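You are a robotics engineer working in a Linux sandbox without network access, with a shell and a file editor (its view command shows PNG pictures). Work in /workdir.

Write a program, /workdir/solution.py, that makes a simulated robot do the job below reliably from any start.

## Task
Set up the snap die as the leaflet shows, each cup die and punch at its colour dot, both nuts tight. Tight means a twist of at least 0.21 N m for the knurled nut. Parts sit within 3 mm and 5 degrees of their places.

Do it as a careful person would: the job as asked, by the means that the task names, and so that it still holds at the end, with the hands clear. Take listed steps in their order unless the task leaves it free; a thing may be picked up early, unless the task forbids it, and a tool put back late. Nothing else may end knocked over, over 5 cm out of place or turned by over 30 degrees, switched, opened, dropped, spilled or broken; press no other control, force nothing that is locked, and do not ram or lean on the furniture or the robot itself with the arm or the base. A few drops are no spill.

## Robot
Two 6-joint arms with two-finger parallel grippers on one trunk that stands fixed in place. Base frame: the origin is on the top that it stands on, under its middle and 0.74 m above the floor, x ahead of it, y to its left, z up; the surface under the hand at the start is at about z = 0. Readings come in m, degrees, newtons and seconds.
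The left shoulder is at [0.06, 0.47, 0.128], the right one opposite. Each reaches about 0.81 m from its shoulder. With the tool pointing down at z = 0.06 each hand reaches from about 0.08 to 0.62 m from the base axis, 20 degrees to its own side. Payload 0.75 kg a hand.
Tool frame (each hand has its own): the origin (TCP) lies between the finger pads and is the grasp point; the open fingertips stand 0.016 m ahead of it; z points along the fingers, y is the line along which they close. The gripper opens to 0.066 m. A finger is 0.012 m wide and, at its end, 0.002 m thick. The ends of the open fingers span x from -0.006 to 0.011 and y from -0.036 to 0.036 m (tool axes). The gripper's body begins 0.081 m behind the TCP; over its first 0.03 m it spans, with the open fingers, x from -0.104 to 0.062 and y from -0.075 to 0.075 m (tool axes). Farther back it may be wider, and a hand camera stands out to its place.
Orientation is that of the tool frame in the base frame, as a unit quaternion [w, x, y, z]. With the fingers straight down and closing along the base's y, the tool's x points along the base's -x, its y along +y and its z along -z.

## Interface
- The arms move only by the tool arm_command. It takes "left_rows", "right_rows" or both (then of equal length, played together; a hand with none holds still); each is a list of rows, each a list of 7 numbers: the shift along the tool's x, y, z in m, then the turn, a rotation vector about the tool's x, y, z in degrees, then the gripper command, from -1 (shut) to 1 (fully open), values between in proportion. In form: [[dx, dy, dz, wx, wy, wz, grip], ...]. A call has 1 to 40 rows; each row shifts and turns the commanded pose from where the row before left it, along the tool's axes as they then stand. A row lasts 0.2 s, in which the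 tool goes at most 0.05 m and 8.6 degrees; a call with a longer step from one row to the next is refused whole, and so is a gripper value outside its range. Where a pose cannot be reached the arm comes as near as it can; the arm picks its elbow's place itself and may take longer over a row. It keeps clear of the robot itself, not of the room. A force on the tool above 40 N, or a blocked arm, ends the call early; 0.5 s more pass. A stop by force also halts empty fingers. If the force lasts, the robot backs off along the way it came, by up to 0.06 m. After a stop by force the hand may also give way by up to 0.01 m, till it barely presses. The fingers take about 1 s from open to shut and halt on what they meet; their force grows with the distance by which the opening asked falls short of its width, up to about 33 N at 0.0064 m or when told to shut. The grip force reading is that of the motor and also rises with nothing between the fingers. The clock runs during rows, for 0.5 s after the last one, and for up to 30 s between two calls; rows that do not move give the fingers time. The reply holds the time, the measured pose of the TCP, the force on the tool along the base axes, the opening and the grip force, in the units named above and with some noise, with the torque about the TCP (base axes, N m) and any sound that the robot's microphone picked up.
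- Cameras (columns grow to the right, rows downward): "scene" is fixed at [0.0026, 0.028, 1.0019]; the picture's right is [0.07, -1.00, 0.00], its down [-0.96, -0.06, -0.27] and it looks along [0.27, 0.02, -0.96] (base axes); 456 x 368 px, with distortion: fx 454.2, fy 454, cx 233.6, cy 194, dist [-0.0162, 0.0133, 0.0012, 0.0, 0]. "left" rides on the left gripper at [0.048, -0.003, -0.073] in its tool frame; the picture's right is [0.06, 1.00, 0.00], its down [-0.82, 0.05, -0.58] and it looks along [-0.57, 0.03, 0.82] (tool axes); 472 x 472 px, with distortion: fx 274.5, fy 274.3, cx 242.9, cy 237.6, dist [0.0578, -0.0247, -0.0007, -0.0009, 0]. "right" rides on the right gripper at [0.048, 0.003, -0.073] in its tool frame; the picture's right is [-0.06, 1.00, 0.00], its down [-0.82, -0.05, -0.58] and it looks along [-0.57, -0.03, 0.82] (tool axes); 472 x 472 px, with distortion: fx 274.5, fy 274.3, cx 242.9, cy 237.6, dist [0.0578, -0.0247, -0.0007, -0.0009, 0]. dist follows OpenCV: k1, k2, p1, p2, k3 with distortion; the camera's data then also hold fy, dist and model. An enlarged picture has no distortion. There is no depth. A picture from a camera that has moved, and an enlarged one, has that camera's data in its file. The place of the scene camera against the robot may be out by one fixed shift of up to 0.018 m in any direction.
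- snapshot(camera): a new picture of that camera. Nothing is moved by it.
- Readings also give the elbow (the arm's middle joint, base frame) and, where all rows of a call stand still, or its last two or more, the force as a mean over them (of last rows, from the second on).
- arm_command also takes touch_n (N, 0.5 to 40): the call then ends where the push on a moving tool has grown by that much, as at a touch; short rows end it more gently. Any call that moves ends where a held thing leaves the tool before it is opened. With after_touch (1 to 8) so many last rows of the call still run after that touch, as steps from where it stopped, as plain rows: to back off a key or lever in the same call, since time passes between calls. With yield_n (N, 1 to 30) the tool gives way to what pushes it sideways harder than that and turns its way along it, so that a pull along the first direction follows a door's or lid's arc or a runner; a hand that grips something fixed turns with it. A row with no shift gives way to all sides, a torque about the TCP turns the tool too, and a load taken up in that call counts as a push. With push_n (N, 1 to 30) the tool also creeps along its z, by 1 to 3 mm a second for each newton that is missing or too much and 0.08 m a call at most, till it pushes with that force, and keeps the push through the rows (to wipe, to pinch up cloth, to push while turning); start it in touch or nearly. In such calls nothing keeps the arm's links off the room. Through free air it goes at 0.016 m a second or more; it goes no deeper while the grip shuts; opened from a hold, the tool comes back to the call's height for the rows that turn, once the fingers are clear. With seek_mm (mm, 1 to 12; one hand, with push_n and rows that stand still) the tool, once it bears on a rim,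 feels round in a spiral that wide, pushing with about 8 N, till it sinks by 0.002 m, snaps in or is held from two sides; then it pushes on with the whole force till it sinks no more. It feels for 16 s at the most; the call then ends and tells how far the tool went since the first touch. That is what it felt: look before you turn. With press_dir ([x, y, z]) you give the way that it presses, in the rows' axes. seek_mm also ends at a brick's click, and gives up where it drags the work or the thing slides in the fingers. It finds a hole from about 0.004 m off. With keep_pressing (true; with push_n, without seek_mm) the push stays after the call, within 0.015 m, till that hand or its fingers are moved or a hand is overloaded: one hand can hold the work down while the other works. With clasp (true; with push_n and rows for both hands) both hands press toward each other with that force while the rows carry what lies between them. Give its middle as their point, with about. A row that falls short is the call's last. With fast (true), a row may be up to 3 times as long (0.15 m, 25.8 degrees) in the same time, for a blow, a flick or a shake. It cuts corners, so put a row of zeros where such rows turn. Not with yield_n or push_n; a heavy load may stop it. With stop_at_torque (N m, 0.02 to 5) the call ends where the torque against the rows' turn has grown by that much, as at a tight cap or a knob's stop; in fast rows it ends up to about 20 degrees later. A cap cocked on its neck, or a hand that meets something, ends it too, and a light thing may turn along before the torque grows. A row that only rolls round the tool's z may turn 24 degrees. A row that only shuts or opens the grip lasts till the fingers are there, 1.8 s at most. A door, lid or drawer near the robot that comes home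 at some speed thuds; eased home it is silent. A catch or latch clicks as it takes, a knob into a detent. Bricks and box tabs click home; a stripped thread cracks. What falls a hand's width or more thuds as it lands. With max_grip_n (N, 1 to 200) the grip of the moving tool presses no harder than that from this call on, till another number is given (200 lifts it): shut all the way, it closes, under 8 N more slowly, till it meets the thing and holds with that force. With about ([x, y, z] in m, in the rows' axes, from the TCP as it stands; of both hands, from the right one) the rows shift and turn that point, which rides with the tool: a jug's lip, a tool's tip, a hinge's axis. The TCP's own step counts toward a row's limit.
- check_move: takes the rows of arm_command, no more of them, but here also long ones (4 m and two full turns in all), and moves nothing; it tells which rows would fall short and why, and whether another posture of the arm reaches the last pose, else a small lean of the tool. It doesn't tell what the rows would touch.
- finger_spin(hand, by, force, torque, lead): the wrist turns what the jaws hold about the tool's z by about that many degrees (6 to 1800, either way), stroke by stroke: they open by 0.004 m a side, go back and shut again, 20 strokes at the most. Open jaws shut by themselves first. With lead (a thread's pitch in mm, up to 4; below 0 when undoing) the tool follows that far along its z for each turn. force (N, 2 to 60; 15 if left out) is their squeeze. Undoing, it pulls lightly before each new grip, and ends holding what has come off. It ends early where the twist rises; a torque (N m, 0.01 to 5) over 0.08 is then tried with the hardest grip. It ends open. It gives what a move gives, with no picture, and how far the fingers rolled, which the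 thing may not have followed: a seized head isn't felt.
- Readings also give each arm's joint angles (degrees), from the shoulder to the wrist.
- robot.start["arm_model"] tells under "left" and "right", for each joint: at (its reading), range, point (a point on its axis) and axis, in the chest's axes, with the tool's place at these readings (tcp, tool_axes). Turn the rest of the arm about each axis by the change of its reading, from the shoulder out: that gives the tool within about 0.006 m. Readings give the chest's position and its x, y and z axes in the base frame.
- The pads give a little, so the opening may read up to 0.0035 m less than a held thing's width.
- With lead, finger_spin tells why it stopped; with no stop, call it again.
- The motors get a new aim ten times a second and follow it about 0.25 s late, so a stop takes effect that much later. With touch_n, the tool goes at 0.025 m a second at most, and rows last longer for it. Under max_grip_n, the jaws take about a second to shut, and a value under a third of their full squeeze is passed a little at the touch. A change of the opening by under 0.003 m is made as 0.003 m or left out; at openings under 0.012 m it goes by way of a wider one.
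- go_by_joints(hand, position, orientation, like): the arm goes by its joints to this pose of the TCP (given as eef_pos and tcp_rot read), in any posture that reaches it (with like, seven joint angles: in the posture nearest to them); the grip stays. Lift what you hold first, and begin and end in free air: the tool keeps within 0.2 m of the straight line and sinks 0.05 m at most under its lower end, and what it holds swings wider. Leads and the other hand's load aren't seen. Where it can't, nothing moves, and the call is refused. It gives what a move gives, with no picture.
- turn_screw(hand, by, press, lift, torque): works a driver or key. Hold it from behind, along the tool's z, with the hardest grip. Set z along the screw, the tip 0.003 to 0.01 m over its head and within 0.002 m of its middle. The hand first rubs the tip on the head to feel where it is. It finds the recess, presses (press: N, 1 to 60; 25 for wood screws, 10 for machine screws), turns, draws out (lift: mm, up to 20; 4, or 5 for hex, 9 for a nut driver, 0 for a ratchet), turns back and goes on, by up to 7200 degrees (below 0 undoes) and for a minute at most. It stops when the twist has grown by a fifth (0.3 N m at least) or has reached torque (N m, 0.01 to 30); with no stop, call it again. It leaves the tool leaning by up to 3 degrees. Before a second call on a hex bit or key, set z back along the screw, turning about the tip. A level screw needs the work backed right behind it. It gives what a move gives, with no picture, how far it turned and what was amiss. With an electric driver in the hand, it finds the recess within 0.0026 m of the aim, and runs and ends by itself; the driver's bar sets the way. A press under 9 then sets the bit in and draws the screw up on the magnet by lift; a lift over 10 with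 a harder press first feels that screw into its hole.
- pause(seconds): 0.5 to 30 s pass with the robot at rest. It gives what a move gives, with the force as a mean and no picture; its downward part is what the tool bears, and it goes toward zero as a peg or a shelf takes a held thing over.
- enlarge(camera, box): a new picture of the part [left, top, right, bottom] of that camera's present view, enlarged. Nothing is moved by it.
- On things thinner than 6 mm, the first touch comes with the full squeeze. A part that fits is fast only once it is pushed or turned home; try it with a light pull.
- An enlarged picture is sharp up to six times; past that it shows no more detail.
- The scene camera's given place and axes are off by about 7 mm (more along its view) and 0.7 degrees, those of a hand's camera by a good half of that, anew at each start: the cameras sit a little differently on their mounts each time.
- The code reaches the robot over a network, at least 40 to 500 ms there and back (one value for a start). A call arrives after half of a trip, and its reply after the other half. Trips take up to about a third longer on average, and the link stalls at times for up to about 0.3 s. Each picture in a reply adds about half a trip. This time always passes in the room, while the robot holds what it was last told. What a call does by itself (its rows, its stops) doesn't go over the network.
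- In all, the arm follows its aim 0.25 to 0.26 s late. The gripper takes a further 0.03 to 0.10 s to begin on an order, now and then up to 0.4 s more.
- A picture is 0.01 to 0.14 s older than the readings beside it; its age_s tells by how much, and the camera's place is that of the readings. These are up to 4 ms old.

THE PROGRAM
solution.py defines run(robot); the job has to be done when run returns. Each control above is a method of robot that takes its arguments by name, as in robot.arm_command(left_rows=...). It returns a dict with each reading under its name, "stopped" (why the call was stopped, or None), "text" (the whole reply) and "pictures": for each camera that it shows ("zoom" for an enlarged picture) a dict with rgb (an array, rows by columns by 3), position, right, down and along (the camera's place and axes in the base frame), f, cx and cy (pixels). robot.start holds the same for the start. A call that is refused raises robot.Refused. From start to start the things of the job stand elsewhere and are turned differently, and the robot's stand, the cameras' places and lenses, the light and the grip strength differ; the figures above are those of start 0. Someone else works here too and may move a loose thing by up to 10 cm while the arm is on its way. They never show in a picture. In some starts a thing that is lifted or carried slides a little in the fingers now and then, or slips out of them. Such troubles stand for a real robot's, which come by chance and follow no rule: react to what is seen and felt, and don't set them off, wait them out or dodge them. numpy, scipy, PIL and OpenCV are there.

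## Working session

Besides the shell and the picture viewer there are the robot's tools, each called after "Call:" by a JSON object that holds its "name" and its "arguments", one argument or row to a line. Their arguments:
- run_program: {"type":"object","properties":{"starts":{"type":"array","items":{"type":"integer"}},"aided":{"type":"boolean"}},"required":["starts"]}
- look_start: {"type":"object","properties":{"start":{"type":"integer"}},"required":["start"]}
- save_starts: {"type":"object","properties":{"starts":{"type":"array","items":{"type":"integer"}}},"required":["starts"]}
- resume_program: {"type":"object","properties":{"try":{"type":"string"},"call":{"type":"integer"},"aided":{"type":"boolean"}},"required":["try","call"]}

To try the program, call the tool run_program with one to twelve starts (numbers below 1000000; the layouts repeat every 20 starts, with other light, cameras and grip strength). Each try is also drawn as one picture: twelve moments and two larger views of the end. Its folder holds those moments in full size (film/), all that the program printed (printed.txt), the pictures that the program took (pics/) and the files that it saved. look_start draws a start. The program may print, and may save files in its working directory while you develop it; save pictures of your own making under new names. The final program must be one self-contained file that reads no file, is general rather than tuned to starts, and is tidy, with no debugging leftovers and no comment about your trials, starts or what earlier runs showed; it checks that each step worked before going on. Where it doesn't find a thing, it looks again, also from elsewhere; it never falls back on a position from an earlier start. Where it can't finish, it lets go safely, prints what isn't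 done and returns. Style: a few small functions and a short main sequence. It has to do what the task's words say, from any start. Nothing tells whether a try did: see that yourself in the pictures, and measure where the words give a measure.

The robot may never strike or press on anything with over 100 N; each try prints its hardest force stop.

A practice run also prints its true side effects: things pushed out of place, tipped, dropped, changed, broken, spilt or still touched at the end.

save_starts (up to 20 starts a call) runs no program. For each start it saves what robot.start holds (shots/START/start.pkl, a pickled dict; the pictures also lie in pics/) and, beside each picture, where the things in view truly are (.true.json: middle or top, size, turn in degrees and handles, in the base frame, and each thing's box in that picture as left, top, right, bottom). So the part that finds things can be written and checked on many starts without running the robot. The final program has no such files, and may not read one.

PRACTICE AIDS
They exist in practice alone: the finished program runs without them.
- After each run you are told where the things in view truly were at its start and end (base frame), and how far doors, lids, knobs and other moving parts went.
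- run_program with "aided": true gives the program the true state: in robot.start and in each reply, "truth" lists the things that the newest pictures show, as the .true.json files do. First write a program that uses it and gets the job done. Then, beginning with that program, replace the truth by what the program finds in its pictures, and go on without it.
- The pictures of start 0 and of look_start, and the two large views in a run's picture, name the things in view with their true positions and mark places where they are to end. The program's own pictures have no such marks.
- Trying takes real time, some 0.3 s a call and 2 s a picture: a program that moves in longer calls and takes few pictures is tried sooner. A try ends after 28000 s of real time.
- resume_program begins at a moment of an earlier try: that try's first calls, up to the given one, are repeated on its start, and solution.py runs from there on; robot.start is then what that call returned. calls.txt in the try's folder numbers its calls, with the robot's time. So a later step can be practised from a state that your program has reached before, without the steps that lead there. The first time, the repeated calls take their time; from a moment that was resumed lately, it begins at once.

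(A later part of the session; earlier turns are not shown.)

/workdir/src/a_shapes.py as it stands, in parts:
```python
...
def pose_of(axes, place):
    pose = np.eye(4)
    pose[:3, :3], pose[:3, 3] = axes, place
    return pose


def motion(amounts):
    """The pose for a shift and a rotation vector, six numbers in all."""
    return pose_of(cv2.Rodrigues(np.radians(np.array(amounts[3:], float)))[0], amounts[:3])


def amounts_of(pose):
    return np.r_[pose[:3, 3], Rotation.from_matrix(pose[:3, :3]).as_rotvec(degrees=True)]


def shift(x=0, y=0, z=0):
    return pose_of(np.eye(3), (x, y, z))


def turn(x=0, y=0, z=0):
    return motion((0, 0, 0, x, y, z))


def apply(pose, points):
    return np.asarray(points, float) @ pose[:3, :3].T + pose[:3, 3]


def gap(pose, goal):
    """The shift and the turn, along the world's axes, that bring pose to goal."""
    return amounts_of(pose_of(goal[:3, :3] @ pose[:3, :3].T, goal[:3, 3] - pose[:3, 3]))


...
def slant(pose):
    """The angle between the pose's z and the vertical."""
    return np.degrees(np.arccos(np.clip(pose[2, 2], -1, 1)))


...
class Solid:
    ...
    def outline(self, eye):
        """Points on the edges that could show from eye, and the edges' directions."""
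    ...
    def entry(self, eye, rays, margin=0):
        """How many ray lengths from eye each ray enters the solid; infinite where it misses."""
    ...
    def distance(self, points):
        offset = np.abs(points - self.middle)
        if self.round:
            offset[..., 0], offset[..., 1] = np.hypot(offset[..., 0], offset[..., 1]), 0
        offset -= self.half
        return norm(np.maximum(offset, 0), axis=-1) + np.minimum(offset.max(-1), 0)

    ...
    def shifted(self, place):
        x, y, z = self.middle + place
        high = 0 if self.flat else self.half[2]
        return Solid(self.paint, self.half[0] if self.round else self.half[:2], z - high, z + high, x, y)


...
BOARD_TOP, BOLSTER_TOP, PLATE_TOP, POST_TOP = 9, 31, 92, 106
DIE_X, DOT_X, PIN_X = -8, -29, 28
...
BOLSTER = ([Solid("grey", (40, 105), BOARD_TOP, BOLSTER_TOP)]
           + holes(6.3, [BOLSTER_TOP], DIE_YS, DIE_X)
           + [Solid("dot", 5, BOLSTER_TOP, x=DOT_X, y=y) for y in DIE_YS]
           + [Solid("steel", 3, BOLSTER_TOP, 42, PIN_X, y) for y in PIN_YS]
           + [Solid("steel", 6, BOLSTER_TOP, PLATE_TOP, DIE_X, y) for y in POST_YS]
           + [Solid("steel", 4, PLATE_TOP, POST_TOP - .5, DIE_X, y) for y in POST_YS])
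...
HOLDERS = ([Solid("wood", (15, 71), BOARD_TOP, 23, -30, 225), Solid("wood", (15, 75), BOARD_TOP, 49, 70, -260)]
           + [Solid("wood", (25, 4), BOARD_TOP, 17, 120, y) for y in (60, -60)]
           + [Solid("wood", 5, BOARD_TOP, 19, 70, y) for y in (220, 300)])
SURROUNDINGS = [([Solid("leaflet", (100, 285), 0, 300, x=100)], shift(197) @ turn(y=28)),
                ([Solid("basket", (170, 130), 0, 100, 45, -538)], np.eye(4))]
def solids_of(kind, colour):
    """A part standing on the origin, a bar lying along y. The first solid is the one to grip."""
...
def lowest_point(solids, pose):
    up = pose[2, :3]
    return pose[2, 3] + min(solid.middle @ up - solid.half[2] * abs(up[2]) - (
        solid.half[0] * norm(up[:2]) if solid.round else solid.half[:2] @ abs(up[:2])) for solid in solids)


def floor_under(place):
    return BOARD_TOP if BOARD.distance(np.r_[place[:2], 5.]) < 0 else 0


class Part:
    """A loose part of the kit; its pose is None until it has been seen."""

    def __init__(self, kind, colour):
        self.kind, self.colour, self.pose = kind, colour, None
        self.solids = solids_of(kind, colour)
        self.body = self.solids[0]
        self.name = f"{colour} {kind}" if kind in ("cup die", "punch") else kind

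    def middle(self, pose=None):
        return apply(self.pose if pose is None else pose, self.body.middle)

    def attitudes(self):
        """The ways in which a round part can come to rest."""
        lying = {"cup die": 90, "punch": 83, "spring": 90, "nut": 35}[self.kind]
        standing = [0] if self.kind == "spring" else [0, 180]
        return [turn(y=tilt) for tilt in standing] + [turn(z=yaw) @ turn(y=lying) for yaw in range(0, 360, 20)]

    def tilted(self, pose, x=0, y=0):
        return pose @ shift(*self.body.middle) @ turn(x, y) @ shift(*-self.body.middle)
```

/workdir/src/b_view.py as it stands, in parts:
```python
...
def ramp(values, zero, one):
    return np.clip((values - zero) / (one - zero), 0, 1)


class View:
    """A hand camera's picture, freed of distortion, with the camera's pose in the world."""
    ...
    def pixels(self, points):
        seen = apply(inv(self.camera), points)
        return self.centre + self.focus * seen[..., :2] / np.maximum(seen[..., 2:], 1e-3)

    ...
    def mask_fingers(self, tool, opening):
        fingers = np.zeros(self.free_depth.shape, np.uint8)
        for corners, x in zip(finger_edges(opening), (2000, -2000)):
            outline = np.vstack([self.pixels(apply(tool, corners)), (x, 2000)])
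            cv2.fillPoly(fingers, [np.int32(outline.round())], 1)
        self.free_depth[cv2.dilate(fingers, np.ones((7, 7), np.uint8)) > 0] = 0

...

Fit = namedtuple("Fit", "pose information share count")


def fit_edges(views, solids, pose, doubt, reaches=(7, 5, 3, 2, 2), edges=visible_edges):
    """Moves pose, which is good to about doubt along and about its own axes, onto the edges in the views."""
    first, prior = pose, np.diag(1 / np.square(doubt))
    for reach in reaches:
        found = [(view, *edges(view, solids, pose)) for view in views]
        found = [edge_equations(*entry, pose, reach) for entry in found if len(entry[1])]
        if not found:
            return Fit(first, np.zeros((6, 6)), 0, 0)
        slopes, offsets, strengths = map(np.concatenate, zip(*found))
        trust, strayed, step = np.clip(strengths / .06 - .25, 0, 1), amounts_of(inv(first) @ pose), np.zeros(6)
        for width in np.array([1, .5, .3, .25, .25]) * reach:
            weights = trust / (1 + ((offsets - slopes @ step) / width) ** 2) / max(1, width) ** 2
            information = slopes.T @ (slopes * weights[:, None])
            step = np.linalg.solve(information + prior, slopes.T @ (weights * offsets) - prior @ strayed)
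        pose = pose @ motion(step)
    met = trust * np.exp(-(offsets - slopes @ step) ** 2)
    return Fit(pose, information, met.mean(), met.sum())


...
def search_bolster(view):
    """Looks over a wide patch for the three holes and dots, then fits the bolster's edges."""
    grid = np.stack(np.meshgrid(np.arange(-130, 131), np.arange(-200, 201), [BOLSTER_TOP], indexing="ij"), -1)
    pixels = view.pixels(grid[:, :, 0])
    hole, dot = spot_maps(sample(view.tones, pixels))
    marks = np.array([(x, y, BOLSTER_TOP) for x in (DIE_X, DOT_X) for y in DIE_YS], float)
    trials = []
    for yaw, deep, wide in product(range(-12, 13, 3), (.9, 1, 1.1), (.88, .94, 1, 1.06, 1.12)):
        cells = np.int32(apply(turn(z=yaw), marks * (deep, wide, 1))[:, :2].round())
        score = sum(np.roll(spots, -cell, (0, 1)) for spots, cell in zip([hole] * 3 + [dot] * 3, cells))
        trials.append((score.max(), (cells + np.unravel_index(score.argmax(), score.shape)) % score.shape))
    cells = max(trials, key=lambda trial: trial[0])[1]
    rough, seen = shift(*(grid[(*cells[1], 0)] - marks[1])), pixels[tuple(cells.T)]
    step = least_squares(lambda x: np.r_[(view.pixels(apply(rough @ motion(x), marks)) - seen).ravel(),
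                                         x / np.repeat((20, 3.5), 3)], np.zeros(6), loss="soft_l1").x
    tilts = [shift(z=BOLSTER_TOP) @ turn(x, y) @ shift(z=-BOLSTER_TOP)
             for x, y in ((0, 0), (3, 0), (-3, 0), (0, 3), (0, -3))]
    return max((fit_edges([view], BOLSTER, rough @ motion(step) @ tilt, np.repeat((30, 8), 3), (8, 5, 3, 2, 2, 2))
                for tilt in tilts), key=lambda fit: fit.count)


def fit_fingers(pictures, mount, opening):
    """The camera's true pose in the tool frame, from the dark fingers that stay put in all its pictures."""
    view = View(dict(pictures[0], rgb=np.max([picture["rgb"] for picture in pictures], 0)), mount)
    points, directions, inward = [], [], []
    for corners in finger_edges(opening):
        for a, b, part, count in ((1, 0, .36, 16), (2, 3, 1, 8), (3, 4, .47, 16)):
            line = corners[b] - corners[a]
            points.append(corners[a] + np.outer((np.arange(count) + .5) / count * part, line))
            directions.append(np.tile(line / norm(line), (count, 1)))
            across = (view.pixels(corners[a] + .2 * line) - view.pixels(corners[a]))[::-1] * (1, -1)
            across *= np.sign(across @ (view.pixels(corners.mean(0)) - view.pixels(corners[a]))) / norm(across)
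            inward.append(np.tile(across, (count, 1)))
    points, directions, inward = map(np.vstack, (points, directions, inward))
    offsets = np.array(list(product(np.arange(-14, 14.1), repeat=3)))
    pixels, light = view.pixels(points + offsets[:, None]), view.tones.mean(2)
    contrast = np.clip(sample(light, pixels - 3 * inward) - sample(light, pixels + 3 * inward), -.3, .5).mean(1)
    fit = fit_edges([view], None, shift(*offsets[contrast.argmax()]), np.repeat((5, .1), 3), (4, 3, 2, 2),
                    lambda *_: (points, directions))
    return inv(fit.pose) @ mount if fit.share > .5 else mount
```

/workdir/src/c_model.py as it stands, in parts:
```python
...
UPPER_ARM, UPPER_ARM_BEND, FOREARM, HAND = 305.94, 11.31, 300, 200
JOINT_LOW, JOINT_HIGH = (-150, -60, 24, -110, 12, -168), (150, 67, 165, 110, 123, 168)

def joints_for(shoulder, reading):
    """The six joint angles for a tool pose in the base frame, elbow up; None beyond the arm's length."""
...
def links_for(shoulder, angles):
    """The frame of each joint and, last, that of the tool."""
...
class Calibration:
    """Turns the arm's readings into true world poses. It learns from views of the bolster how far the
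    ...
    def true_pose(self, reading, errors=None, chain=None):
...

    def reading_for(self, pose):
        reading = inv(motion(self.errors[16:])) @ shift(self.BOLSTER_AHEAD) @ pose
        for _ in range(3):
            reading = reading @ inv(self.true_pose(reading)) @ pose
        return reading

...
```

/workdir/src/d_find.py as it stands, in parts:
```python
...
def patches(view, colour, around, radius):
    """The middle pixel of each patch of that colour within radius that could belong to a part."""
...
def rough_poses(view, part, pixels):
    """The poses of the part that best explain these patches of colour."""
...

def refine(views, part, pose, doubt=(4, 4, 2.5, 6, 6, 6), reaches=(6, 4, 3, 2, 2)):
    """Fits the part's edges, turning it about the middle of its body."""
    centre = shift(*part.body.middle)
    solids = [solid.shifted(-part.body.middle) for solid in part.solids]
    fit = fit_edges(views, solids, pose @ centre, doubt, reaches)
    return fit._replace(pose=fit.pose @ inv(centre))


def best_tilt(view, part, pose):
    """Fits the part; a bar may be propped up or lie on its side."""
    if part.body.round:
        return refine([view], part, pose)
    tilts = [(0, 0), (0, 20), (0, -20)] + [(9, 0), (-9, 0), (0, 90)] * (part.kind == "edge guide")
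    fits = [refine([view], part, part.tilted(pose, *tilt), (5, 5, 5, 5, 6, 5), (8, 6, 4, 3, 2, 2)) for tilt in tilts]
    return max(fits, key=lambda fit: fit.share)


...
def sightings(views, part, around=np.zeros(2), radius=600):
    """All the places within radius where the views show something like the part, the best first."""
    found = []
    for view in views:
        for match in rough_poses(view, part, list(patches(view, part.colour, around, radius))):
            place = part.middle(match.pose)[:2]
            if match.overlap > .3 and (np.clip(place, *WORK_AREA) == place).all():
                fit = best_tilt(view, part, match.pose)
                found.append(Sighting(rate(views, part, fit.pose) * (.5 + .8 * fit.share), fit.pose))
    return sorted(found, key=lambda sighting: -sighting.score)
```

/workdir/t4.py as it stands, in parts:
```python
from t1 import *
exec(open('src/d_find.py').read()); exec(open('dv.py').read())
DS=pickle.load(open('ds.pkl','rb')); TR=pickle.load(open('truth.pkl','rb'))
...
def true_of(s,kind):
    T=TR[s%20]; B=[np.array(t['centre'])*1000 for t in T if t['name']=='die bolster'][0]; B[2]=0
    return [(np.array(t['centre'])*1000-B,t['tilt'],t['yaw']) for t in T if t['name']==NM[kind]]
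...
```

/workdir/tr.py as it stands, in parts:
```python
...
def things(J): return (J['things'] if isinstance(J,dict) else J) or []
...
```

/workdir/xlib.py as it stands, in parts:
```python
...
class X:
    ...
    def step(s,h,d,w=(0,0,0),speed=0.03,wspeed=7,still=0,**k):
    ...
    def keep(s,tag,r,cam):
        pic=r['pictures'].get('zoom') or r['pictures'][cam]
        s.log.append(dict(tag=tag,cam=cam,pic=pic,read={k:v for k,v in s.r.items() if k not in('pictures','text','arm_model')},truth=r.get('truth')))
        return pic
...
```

```bash
cd /workdir; python - <<'E'
s=open('src/b_view.py').read()
s=s.replace('''def fit_edges(views, solids, pose, doubt, reaches=(7, 5, 3, 2, 2), edges=visible_edges):
    """Moves pose, which is good to about doubt along and about its own axes, onto the edges in the views."""
    first, prior = pose, np.diag(1 / np.square(doubt))
''','''def fit_edges(views, solids, pose, doubt, reaches=(7, 5, 3, 2, 2), frame=None, edges=visible_edges):
    """Moves pose onto the edges in the views. It is good to about doubt along and about the frame's axes."""
    first, into = pose, np.eye(4) if frame is None else inv(frame) @ pose
    scaled = np.kron(np.eye(2), into[:3, :3])
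    scaled[:3, 3:] = np.radians(np.cross(into[:3, 3], into[:3, :3].T).T)
    scaled /= np.array(doubt)[:, None]
    prior = scaled.T @ scaled
''')
s=s.replace("(4, 3, 2, 2),\n                    lambda *_","(4, 3, 2, 2),\n                    edges=lambda *_")
s=s.replace('Fit = namedtuple("Fit", "pose information share count")','Fit = namedtuple("Fit", "pose information share merit")')
s=s.replace("return Fit(pose, information, met.mean(), met.sum())","return Fit(pose, information, met.mean(), (met - .3).sum())")
s=s.replace("key=lambda fit: fit.count","key=lambda fit: fit.merit")
open('src/b_view.py','w').write(s)
s=open('src/d_find.py').read()
a=s.index('def refine'); b=s.index('def best_tilt')
s=s[:a]+s[b:]
s=s.replace('''    if part.body.round:
        return refine([view], part, pose)
''','''    frame = pose @ shift(*part.body.middle)
    if part.body.round:
        return fit_edges([view], part.solids, pose, (4, 4, 2.5, 6, 6, 6), frame=frame)
''')
s=s.replace('''    fits = [refine([view], part, part.tilted(pose, *tilt), (5, 5, 5, 5, 6, 5), (8, 6, 4, 3, 2, 2)) for tilt in tilts]
    return max(fits, key=lambda fit: fit.share)''','''    return max((fit_edges([view], part.solids, part.tilted(pose, *tilt), np.full(6, 5), (8, 6, 4, 3, 2, 2), frame)
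                for tilt in tilts), key=lambda fit: fit.merit)''')
s=s.replace('''    for view in views:
        for match in rough_poses(view, part, list(patches(view, part.colour, around, radius))):
''','''    for view in views:
        known = [view.pixels(part.middle(pose)) for score, pose in found if score > .6 and part.body.round]
        fresh = [pixel for pixel in patches(view, part.colour, around, radius)
                 if all(norm(pixel - other) > 10 for other in known)]
        for match in rough_poses(view, part, fresh):
''')
open('src/d_find.py','w').write(s)
s=open('src/a_shapes.py').read()
a=s.index('class Part'); b=s.index('    def middle(self')
s=s[:a]+'''class Part:
    """A loose part of the kit; its pose is None until it has been seen."""

    #        height of the grip on it, of its foot when seated, where its foot meets the seat, where it is caught
    LEVELS = {"cup die": (17.5, 20, BOLSTER_TOP, 27), "edge guide": (7.5, BOLSTER_TOP, 43, 38),
              "spring": (30, BOLSTER_TOP, POST_TOP, 86), "punch plate": (8, 76, POST_TOP, 86),
              "punch": (44.5, 53, PLATE_TOP, 84), "nut": (9, PLATE_TOP, POST_TOP, 105)}

    def __init__(self, kind, colour):
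        self.kind, self.colour, self.pose = kind, colour, None
        self.name = f"{colour} {kind}" if kind in ("cup die", "punch") else kind
        self.grip_level, self.seat_level, self.entry_level, self.caught_level = self.LEVELS[kind]
        self.solids = solids_of(kind, colour)
        self.body = self.solids[0]
        self.width = 2 * self.body.half[0]
        self.points = np.vstack([solid.outline(solid.middle)[0][::3] for solid in self.solids if not solid.flat])

'''+s[b:]
open('src/a_shapes.py','w').write(s)
E
cat > src/e_arm.py <<'E'
# ---------------------------------------------------------------- the arm

FULL_OPENING, CRUISING_HEIGHT = 66, 126


class Trouble(Exception):
    """A step has not worked out."""


def hand_points(opening):
    """Points on the fingers and the hand's body in the tool frame, and the room that each should keep."""
    points = []
    for z in (16, 10, 3, -5, -15, -27, -40, -55, -70):
        back = min(16 - z, 68)
        xs = np.linspace(min(-3, -1.5 - .34 * back), max(9, 8.1 + .22 * back), 3 if z > -20 else 5)
        points += product(xs, np.outer((1, -1), opening / 2 + np.array([.05 * back, 2.4 + .4 * back])).ravel(), [z])
    points += product((-25, 0, 25), np.linspace(-76, 76, 13), (-81, -108))
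    points += product((42, 53, 64), (-12, 0, 12), (-74, -96))
    points += product((-104, -82, -60), (-25, 0, 25), (-105, -150))
    points += product((-40, 40), (-40, 0, 40), (-140, -180, -220))
    points = np.array(points)
    return points, np.clip((10 - points[:, 2]) * .08, 0, 7)


def camera_pose(picture):
    axes = np.array([picture[name] for name in ("right", "down", "along")]).T
    return pose_of(Rotation.from_matrix(axes).as_matrix(), 1000 * np.array(picture["position"]))


def rows_through(poses, stride):
    """Even steps of at most stride mm or 8 degrees along the path through these poses."""
    legs = [amounts_of(inv(a) @ b) for a, b in zip(poses, poses[1:])]
    marks = np.cumsum([0] + [max(norm(leg[:3]) / stride, norm(leg[3:]) / 8, 1e-6) for leg in legs])
    stops = []
    for at in np.interp(np.linspace(0, marks[-1], int(marks[-1]) + 2), marks, range(len(marks))):
        index = min(int(at), len(legs) - 1)
        stops.append(poses[index] @ motion(legs[index] * (at - index)))
    return [amounts_of(inv(a) @ b) for a, b in zip(stops, stops[1:])]


class Arm:
    """One arm with its hand and camera. Poses given to it and by it are true ones, in the world frame."""

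    def __init__(self, robot, side):
        self.robot, self.side, self.sign = robot, side, 1 if side == "left" else -1
        shoulder = np.add(robot.start["arm_model"][side]["point"][1], robot.start["chest position"])
        self.calibration = Calibration(1000 * shoulder)
        self.take_in(robot.start)
        self.mount = self.given_mount = inv(self.reading) @ camera_pose(robot.start["pictures"][side])
        self.correction, self.white, self.grip = np.eye(4), 1, 1
        self.held = self.grasp = None

    def take_in(self, reply):
        axes = Rotation.from_quat(np.roll(reply[f"{self.side}_tcp_rot"], -1)).as_matrix()
        self.reading = pose_of(axes, 1000 * np.array(reply[f"{self.side}_eef_pos"]))
        self.opening = 1000 * reply[f"{self.side}_grip_width"]
        self.reply = reply
        return reply

    def pose(self):
        return self.correction @ self.calibration.true_pose(self.reading)

    def reading_for(self, pose):
        return self.calibration.reading_for(inv(self.correction) @ pose)

    def joints(self, reading):
        return joints_for(self.calibration.shoulder, reading)

    def strain(self, pose):
        """How awkward the pose is for this arm: 0 when easy, infinite when out of reach."""
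        angles = self.joints(self.calibration.rough_reading(pose))
        if angles is None:
            return np.inf
        spare = np.minimum(angles - JOINT_LOW, JOINT_HIGH - angles)
        return np.inf if spare.min() < 0 else (ramp(spare, np.array([20, 12, 35, 50, 12, 30]), 0) ** 2).sum()

    def send(self, steps, **options):
        """Plays the steps; tells whether they ran to their end."""
        rows = [[*map(float, np.r_[step[:3] / 1000, step[3:]]), float(self.grip)] for step in steps]
        for first in range(0, len(rows), 40):
            if self.take_in(self.robot.arm_command(**{f"{self.side}_rows": rows[first:first + 40]}, **options))["stopped"]:
                return False
        return True

    def steps_along(self, *legs, stride=30):
        """Steps along the legs, each a list of readings, with a short rest at each corner."""
        steps, last = [], self.reading
        for leg in legs:
            steps += rows_through([last] + leg, stride) + [np.zeros(6)]
            last = leg[-1]
        return steps

    def line(self, goal, stride=25, **options):
        return self.send(self.steps_along([self.reading_for(goal)], stride=stride), **options)

    def settle(self, goal):
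        """Backs off and comes to the goal always from the same side, so that the joints' friction repeats."""
        reading = self.reading_for(goal)
        angles = self.joints(shift(z=14) @ reading)
        away = shift(z=8) @ reading if angles is None else links_for(
            self.calibration.shoulder, angles + (.7, 0, 0, 1.5, 0, 2))[-1]
        return self.send(self.steps_along([away], [reading], stride=14))

    def reach(self, goal, within=.6, tries=3):
        for _ in range(tries):
            self.settle(goal)
            if norm(gap(self.pose(), goal)[:3] * (1, 1, .5)) < within:
                break

    def lowest(self, pose):
        points = hand_points(FULL_OPENING)[0]
        if self.held:
            points = np.vstack([points, apply(self.grasp, self.held.points)])
        return apply(pose, points)[:, 2].min()

    def raised(self, pose):
        """The pose moved straight up toward the cruising height, as far as the arm reaches."""
        for rise in np.arange(CRUISING_HEIGHT - self.lowest(pose), 0, -8):
            if self.strain(shift(z=rise) @ pose) < np.inf:
                return shift(z=rise) @ pose
        return pose

    def travel(self, goal):
        """Rises, goes over everything by the joints and comes down to the goal."""
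        start = self.pose()
        ends = [self.reading_for(self.raised(pose)) for pose in (start, goal)]
        first, last = map(self.joints, ends)
        over = []
        for angles in np.linspace(first, last, 30) if first is not None and last is not None else []:
            reading = links_for(self.calibration.shoulder, angles)[-1]
            missing = max(0, CRUISING_HEIGHT - self.lowest(self.calibration.true_pose(reading)))
            angles[1] -= np.degrees(missing / norm(reading[:2, 3] - self.calibration.shoulder[:2]))
            over.append(links_for(self.calibration.shoulder, angles)[-1])
        done = self.send(self.steps_along(ends[:1], over + ends[1:], [self.reading_for(goal)],
                                          stride=32 if self.held else 45))
        self.correction = np.eye(4)
        return done

    def set_jaws(self, opening, wait=True):
        self.grip = np.clip(2 * opening / FULL_OPENING - 1, -1, 1)
        if wait:
            self.send([np.zeros(6)] * 2)

    def holds_on(self):
        return self.held is not None and self.held.width - 5 < self.opening < self.held.width + 6

    def picture(self):
        picture = self.robot.snapshot(camera=self.side)["pictures"][self.side]
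        self.reading = camera_pose(picture) @ inv(self.given_mount)
        return picture

    def view_of(self, picture):
        tool = self.correction @ self.calibration.true_pose(camera_pose(picture) @ inv(self.given_mount))
        view = View(picture, tool @ self.mount, self.white)
        view.mask_fingers(tool, self.opening)
        return view


E
python - <<'E'
s=open('/workdir/src/c_model.py').read()
s=s.replace('''    def reading_for(self, pose):
        reading = inv(motion(self.errors[16:])) @ shift(self.BOLSTER_AHEAD) @ pose
''','''    def rough_reading(self, pose):
        return shift(self.BOLSTER_AHEAD - self.errors[16], -self.errors[17]) @ pose

    def reading_for(self, pose):
        reading = self.rough_reading(pose)
''')
s=s.replace("JOINT_LOW, JOINT_HIGH = (-150, -60, 24, -110, 12, -168), (150, 67, 165, 110, 123, 168)","JOINT_LOW, JOINT_HIGH = np.array([(-150, -60, 36, -110, 15, -162), (150, 66, 165, 110, 121, 162)])")
open('/workdir/src/c_model.py','w').write(s)
E
cat > src/f_plan.py <<'E'
# ---------------------------------------------------------------- choosing grips

Hold = namedtuple("Hold", "cost tool pose")
Move = namedtuple("Move", "cost arm pick place to_seat")


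def grips_on(part):
    """Tool poses in the part's frame, each under a name; grips of one name sit alike in the hand."""
    pinch = shift(x=0 if part.kind == "nut" else -3, z=-12)
    pitches = np.arange(-180, 180, 7.5)
    if part.body.round:
        sides = [(0, turn(z=spin)) for spin in range(0, 360, 10)]
    else:
        rolls = {"edge guide": (0, 90), "punch plate": (0, 15, -15)}[part.kind]
        sides = [((roll, spin), turn(y=roll) @ turn(z=spin)) for roll in rolls for spin in (90, -90)]
    return ([(name, pitch) for name, _ in sides for pitch in pitches],
            np.array([shift(z=part.grip_level) @ side @ turn(y=180 - pitch) @ pinch
                      for _, side in sides for pitch in pitches]))


def distances(things, points):
    """How far each point is from the nearest of the things."""
    middle = points.reshape(-1, 3).mean(0)
    reach = norm(points - middle, axis=-1).max() + 15
    nearest = np.full(points.shape[:-1], 99.)
    for solids, pose in things:
        back = inv(pose)
        near = [solid for solid in solids if not solid.flat and solid.distance(apply(back, middle)) < reach]
        local = apply(back, points) if near else None
        for solid in near:
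            np.minimum(nearest, solid.distance(local), out=nearest)
    return nearest


def holds_at(arm, part, pose, things, rises, spare):
    """The best hold under each grip's name for this arm on the part at pose. The hand has to be clear of the
    things at each of the rises above it, with the jaws open by spare to each side."""
    names, grips = grips_on(part)
    tools, options, holds = pose @ grips, [], {}
    for name, tool in zip(names, tools):
        if tool[2, 2] < -.62 and abs(tool[2, 1]) < .45:
            tool = shift(z=min(4, 9 * abs(tool[2, 0]))) @ tool
            cost = max(arm.strain(shift(z=rise) @ tool) for rise in (rises[0], rises[-1]))
            options.append((cost + 5 * (1 + tool[2, 2]) + 4 * tool[2, 1] ** 2, name, tool))
    points, room = hand_points(part.width + 2 * spare)
    for cost, name, tool in sorted(options, key=lambda option: option[0]):
        if cost < (holds[name].cost if name in holds else np.inf):
            cloud = apply(tool, points) + np.outer(rises, (0, 0, 1))[:, None]
            clear = (distances(things, cloud) - room).min()
            above = (cloud[0, :, 2] - room).min() - floor_under(tool[:3, 3])
            cost += 3 * ramp(clear, 7, -3) ** 2 + 3 * (clear < 0)
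            if clear > -3 and above > 0 and cost < (holds[name].cost if name in holds else np.inf):
                holds[name] = Hold(cost, tool, pose)
    return holds


def best_holds(tables):
    """Joins tables of holds, keeping the best under each name."""
    return dict(sorted((entry for table in tables for entry in table.items()), key=lambda entry: -entry[1].cost))


def seat_holds(arm, part, seat, things):
    rise = part.entry_level - part.seat_level
    ways = [np.eye(4)] if part.body.round else [np.eye(4), turn(z=180)]
    if part.kind in ("spring", "edge guide"):
        ways += [part.tilted(way, y=180) for way in ways]
    holds = best_holds(holds_at(arm, part, seat @ way, things, (5, 5 + rise / 2, rise + 20), 4) for way in ways)
    return {(side, pitch): hold for (side, pitch), hold in holds.items()
            if not (part.kind == "nut" and pitch or part.kind == "punch plate" and side[0])}


def resting_places(part, things):
    """Free places on the board to put the part down on, in each of the ways that could help."""
    headings = [turn(z=yaw) for yaw in range(0, 360, 45)]
    if part.body.round:
        attitudes = [np.eye(4)] + part.attitudes()[2::2] * (slant(part.pose) > 45)
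    elif 45 < slant(part.pose) < 135:
        attitudes = [yaw @ turn(x=end) for yaw in headings for end in (90, -90)] + headings[:4]
    else:
        attitudes = headings[:4] if slant(part.pose) < 90 else [yaw @ turn(y=180) for yaw in headings[:4]]
    for attitude, side in product(attitudes, (-120, 0, 120)):
        poses = [shift(x, y, BOARD_TOP - lowest_point(part.solids, attitude)) @ shift(*-part.middle(attitude)[:2])
                 @ attitude for x in (-100, -80, -60, 75) for y in range(side - 45, side + 46, 15)]
        clear = distances(things, np.array([apply(pose, part.points) for pose in poses])).min(1)
        merit = np.minimum(clear, 38) - [abs(pose[1, 3] - side) * .1 + abs(pose[0, 3] + 85) * .03 for pose in poses]
        if clear[merit.argmax()] > 14:
            yield poses[merit.argmax()]


def cheapest(starts, ends, extra, to_seat):
    """The cheapest move of one arm with one grip from a table of holds to another."""
    return min((Move(hold.cost + ends[arm][name].cost + extra, arm, hold, ends[arm][name], to_seat)
                for arm in starts for name, hold in starts[arm].items() if name in ends[arm]),
               key=lambda move: move.cost, default=Move(np.inf, None, None, None, False))


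def plan(arms, part, seat, things):
    """The next move toward the seat: straight there, or by way of a place where the part can be taken anew."""
    def holds(pose):
        return {arm: holds_at(arm, part, pose, things, (0, 15, 35), 6) for arm in arms}

    here, seats = holds(part.pose), {arm: seat_holds(arm, part, seat, things) for arm in arms}
    moves = [cheapest(here, seats, 0, True)]
    if moves[0].cost > 2.5:
        stops = [holds(pose) for pose in resting_places(part, things)]
        onward = [cheapest(stop, seats, 0, True).cost for stop in stops]
        onward = [min([cost] + [cheapest(stop, other, 2.5 + rest, False).cost for other, rest in zip(stops, onward)])
                  for stop, cost in zip(stops, onward)]
        moves += [cheapest(here, stop, 2.5 + rest, False) for stop, rest in zip(stops, onward)]
    move = min(moves, key=lambda move: move.cost)
    if move.cost == np.inf:
        raise Trouble("no way to take it and bring it to its place")
    return move


E
cat > t7.py <<'E'
from t4 import *
for f in 'e_arm f_plan'.split(): exec(open(f'/workdir/src/{f}.py').read())
class FR: pass
def setup(s):
    r=FR(); r.start=pickle.load(open(f'shots/{s}/start.pkl','rb')); T=TR[s%20]; yb=[t['centre'][1]*1000 for t in T if t['name']=='die bolster'][0]
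    arms=[Arm(r,h) for h in('left','right')]
    for a in arms: a.calibration.errors[17]=-yb
    P=[]
    for k,c in [('cup die','red'),('edge guide','yellow'),('spring','blue'),('punch plate','dark'),('punch','red'),('nut','yellow')]:
        for c0,tilt,yaw in sorted(true_of(s,k),key=lambda t:-t[0][1]):
            p=Part(k,c); att=np.eye(4) if p.body.round else turn(z=yaw-90)
            if tilt>=15: att=att@turn(y=tilt*(np.sign(att[0,0]) if k=='punch plate' else 1))
            hgt={'cup die':25,'punch':50,'spring':45,'nut':14,'edge guide':14,'punch plate':16}[k]
            p.pose=shift(*c0)@att@shift(z=-hgt/2); P.append(p)
    return arms,P
if __name__=='__main__':
  for s in map(int,sys.argv[1:]):
    arms,P=setup(s); fixed=list(BOLSTER); t0=time.time(); line=[]
    seats=[(DIE_X,-34),(DIE_X,34),(DIE_X,0),(PIN_X,0),(DIE_X,85),(DIE_X,-85),(DIE_X,0),(DIE_X,0),(DIE_X,-34),(DIE_X,34),(DIE_X,85),(DIE_X,-85)]
    for i,(p,xy) in enumerate(zip(P,seats)):
        seat=shift(*xy,p.seat_level); things=SURROUNDINGS+[(fixed+HOLDERS,np.eye(4))]+[(q.solids,q.pose) for q in P[i+1:]]; o=p.kind[-3:]
        for it in range(4):
            try: m=plan(arms,p,seat,things)
            except Trouble: o+=' FAIL'; break
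            ln=lambda t:np.degrees(np.arcsin(-t[2,0]*0+np.clip(t[2,0],-1,1)))
            o+=' %s%.0f/%.0f:%.1f'%(m.arm.side[0],ln(m.pick.tool),ln(m.place.tool),m.pick.cost+m.place.cost)
            if m.to_seat: break
            p.pose=m.place.pose
        fixed+=[so.shifted(seat[:3,3]) for so in p.solids]; line.append(o)
    print(s,*line,'%.0fs'%(time.time()-t0),sep='|')
E
export OMP_NUM_THREADS=1; timeout 560 python t7.py 0 2 8 11 > o1 2>&1 & timeout 560 python t7.py 3 5 14 16 > o2 2>&1; wait; cat o1 o2
```

```text
Traceback (most recent call last):
  File "/workdir/t7.py", line 23, in <module>
    try: m=plan(arms,p,seat,things)
           ~~~~^^^^^^^^^^^^^^^^^^^^
  File "<string>", line 105, in plan
  File "<string>", line 76, in resting_places
TypeError: can't multiply sequence by non-int of type 'numpy.bool'
Traceback (most recent call last):
  File "/workdir/t7.py", line 23, in <module>
    try: m=plan(arms,p,seat,things)
           ~~~~^^^^^^^^^^^^^^^^^^^^
  File "<string>", line 105, in plan
  File "<string>", line 76, in resting_places
TypeError: can't multiply sequence by non-int of type 'numpy.bool'
```

```bash
cd /workdir; sed -i 's/attitudes = \[np.eye(4)\] + part.attitudes()\[2::2\] \* (slant(part.pose) > 45)/attitudes = [np.eye(4)] + (part.attitudes()[2::2] if slant(part.pose) > 45 else [])/' src/f_plan.py
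export OMP_NUM_THREADS=1; timeout 560 python t7.py 0 2 8 11 > o1 2>&1 & timeout 560 python t7.py 3 5 14 16 > o2 2>&1; wait; cat o1 o2
```

```text
0|die l7/7:0.2|die l-0/-0:0.1|die l-0/-0:0.0|ide l-7/-7:0.1|ing l-0/-0:0.0|ing l-15/-15:0.5|ate l-0/-0:0.0|nch r-23/-23:0.9|nch r-15/-15:0.4|nch r-23/-23:1.3|nut r-7/-7:0.1 l-0/-0:0.0|nut r-0/-0:0.1|6s
2|die l-7/-7:0.2|die l-0/-0:0.0|die l-0/-0:0.1|ide l-7/-7:0.1|ing l-0/-0:0.0|ing l-23/-23:1.1|ate FAIL|nch r-7/-7:0.3|nch r15/15:0.4|nch r-15/-15:0.6|nut r-0/-0:0.0 l-0/-0:0.0|nut r-0/-0:0.0|6s
8|die l-7/-7:0.2|die l-0/-0:0.1|die r45/-45:2.9 l-45/45:2.9|ide r-45/45:4.6 r-45/45:3.1 l-7/-7:0.1|ing l-0/-0:0.0|ing l-23/-23:1.1|ate FAIL|nch r-7/-7:0.3|nch r-7/-7:0.1|nch r-15/-15:0.6|nut r-0/-0:0.0 l-0/-0:0.0|nut r-0/-0:0.0|29s
11|die l-15/-15:0.7|die l-7/-7:0.1|die l-15/-15:0.4|ide r-0/-0:0.0|ing l-0/-0:0.1|ing l-30/-30:2.1|ate r-0/-0:0.0|nch r-0/-0:0.1|nch r-7/-7:0.3|nch r-7/-7:0.2|nut r15/-23:0.6 l-0/-0:0.0|nut r-0/-0:0.0|7s
3|die l-15/-15:0.7|die l-7/-7:0.1|die l-7/-7:0.4|ide r-0/-0:0.0|ing l-0/-0:0.1|ing l-30/-30:2.1|ate l-23/-23:0.9|nch r-0/-0:0.1|nch r-0/-0:0.0|nch r-7/-7:0.2|nut r-0/-0:0.0 l-0/-0:0.2|nut r-0/-0:0.2|6s
5|die l-15/-15:0.7|die l-7/-7:0.2|die l-15/-15:0.4|ide r-0/-0:0.0|ing l-0/-0:0.1|ing l-30/-30:2.1|ate r-0/-0:0.1|nch r-0/-0:0.1|nch r-0/-0:0.0|nch r-7/-7:0.2|nut r-0/-0:0.0 l-0/-0:0.2|nut r-0/-0:0.1|6s
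14|die l-15/-15:0.7|die l-7/-7:0.1|die r45/-45:2.9 r45/-45:2.9|ide r-0/-0:0.0|ing l-0/-0:0.1|ing l-30/-30:2.1|ate r-7/-7:0.4|nch r-0/-0:0.1|nch r-0/-0:0.0|nch r-7/-7:0.2|nut r-0/-0:0.0 l-0/-0:0.2|nut r-0/-0:0.0|17s
16|die l-15/-15:0.7|die l-7/-7:0.1|die l-7/-7:0.4|ide r-0/-0:0.8|ing l-0/-0:0.1|ing r-30/-30:1.8|ate r-15/-15:0.9|nch r-0/-0:0.1|nch r-0/-0:0.1|nch r-7/-7:0.2|nut r-0/-0:0.0 l-0/-0:0.2|nut r-0/-0:0.0|7s
```

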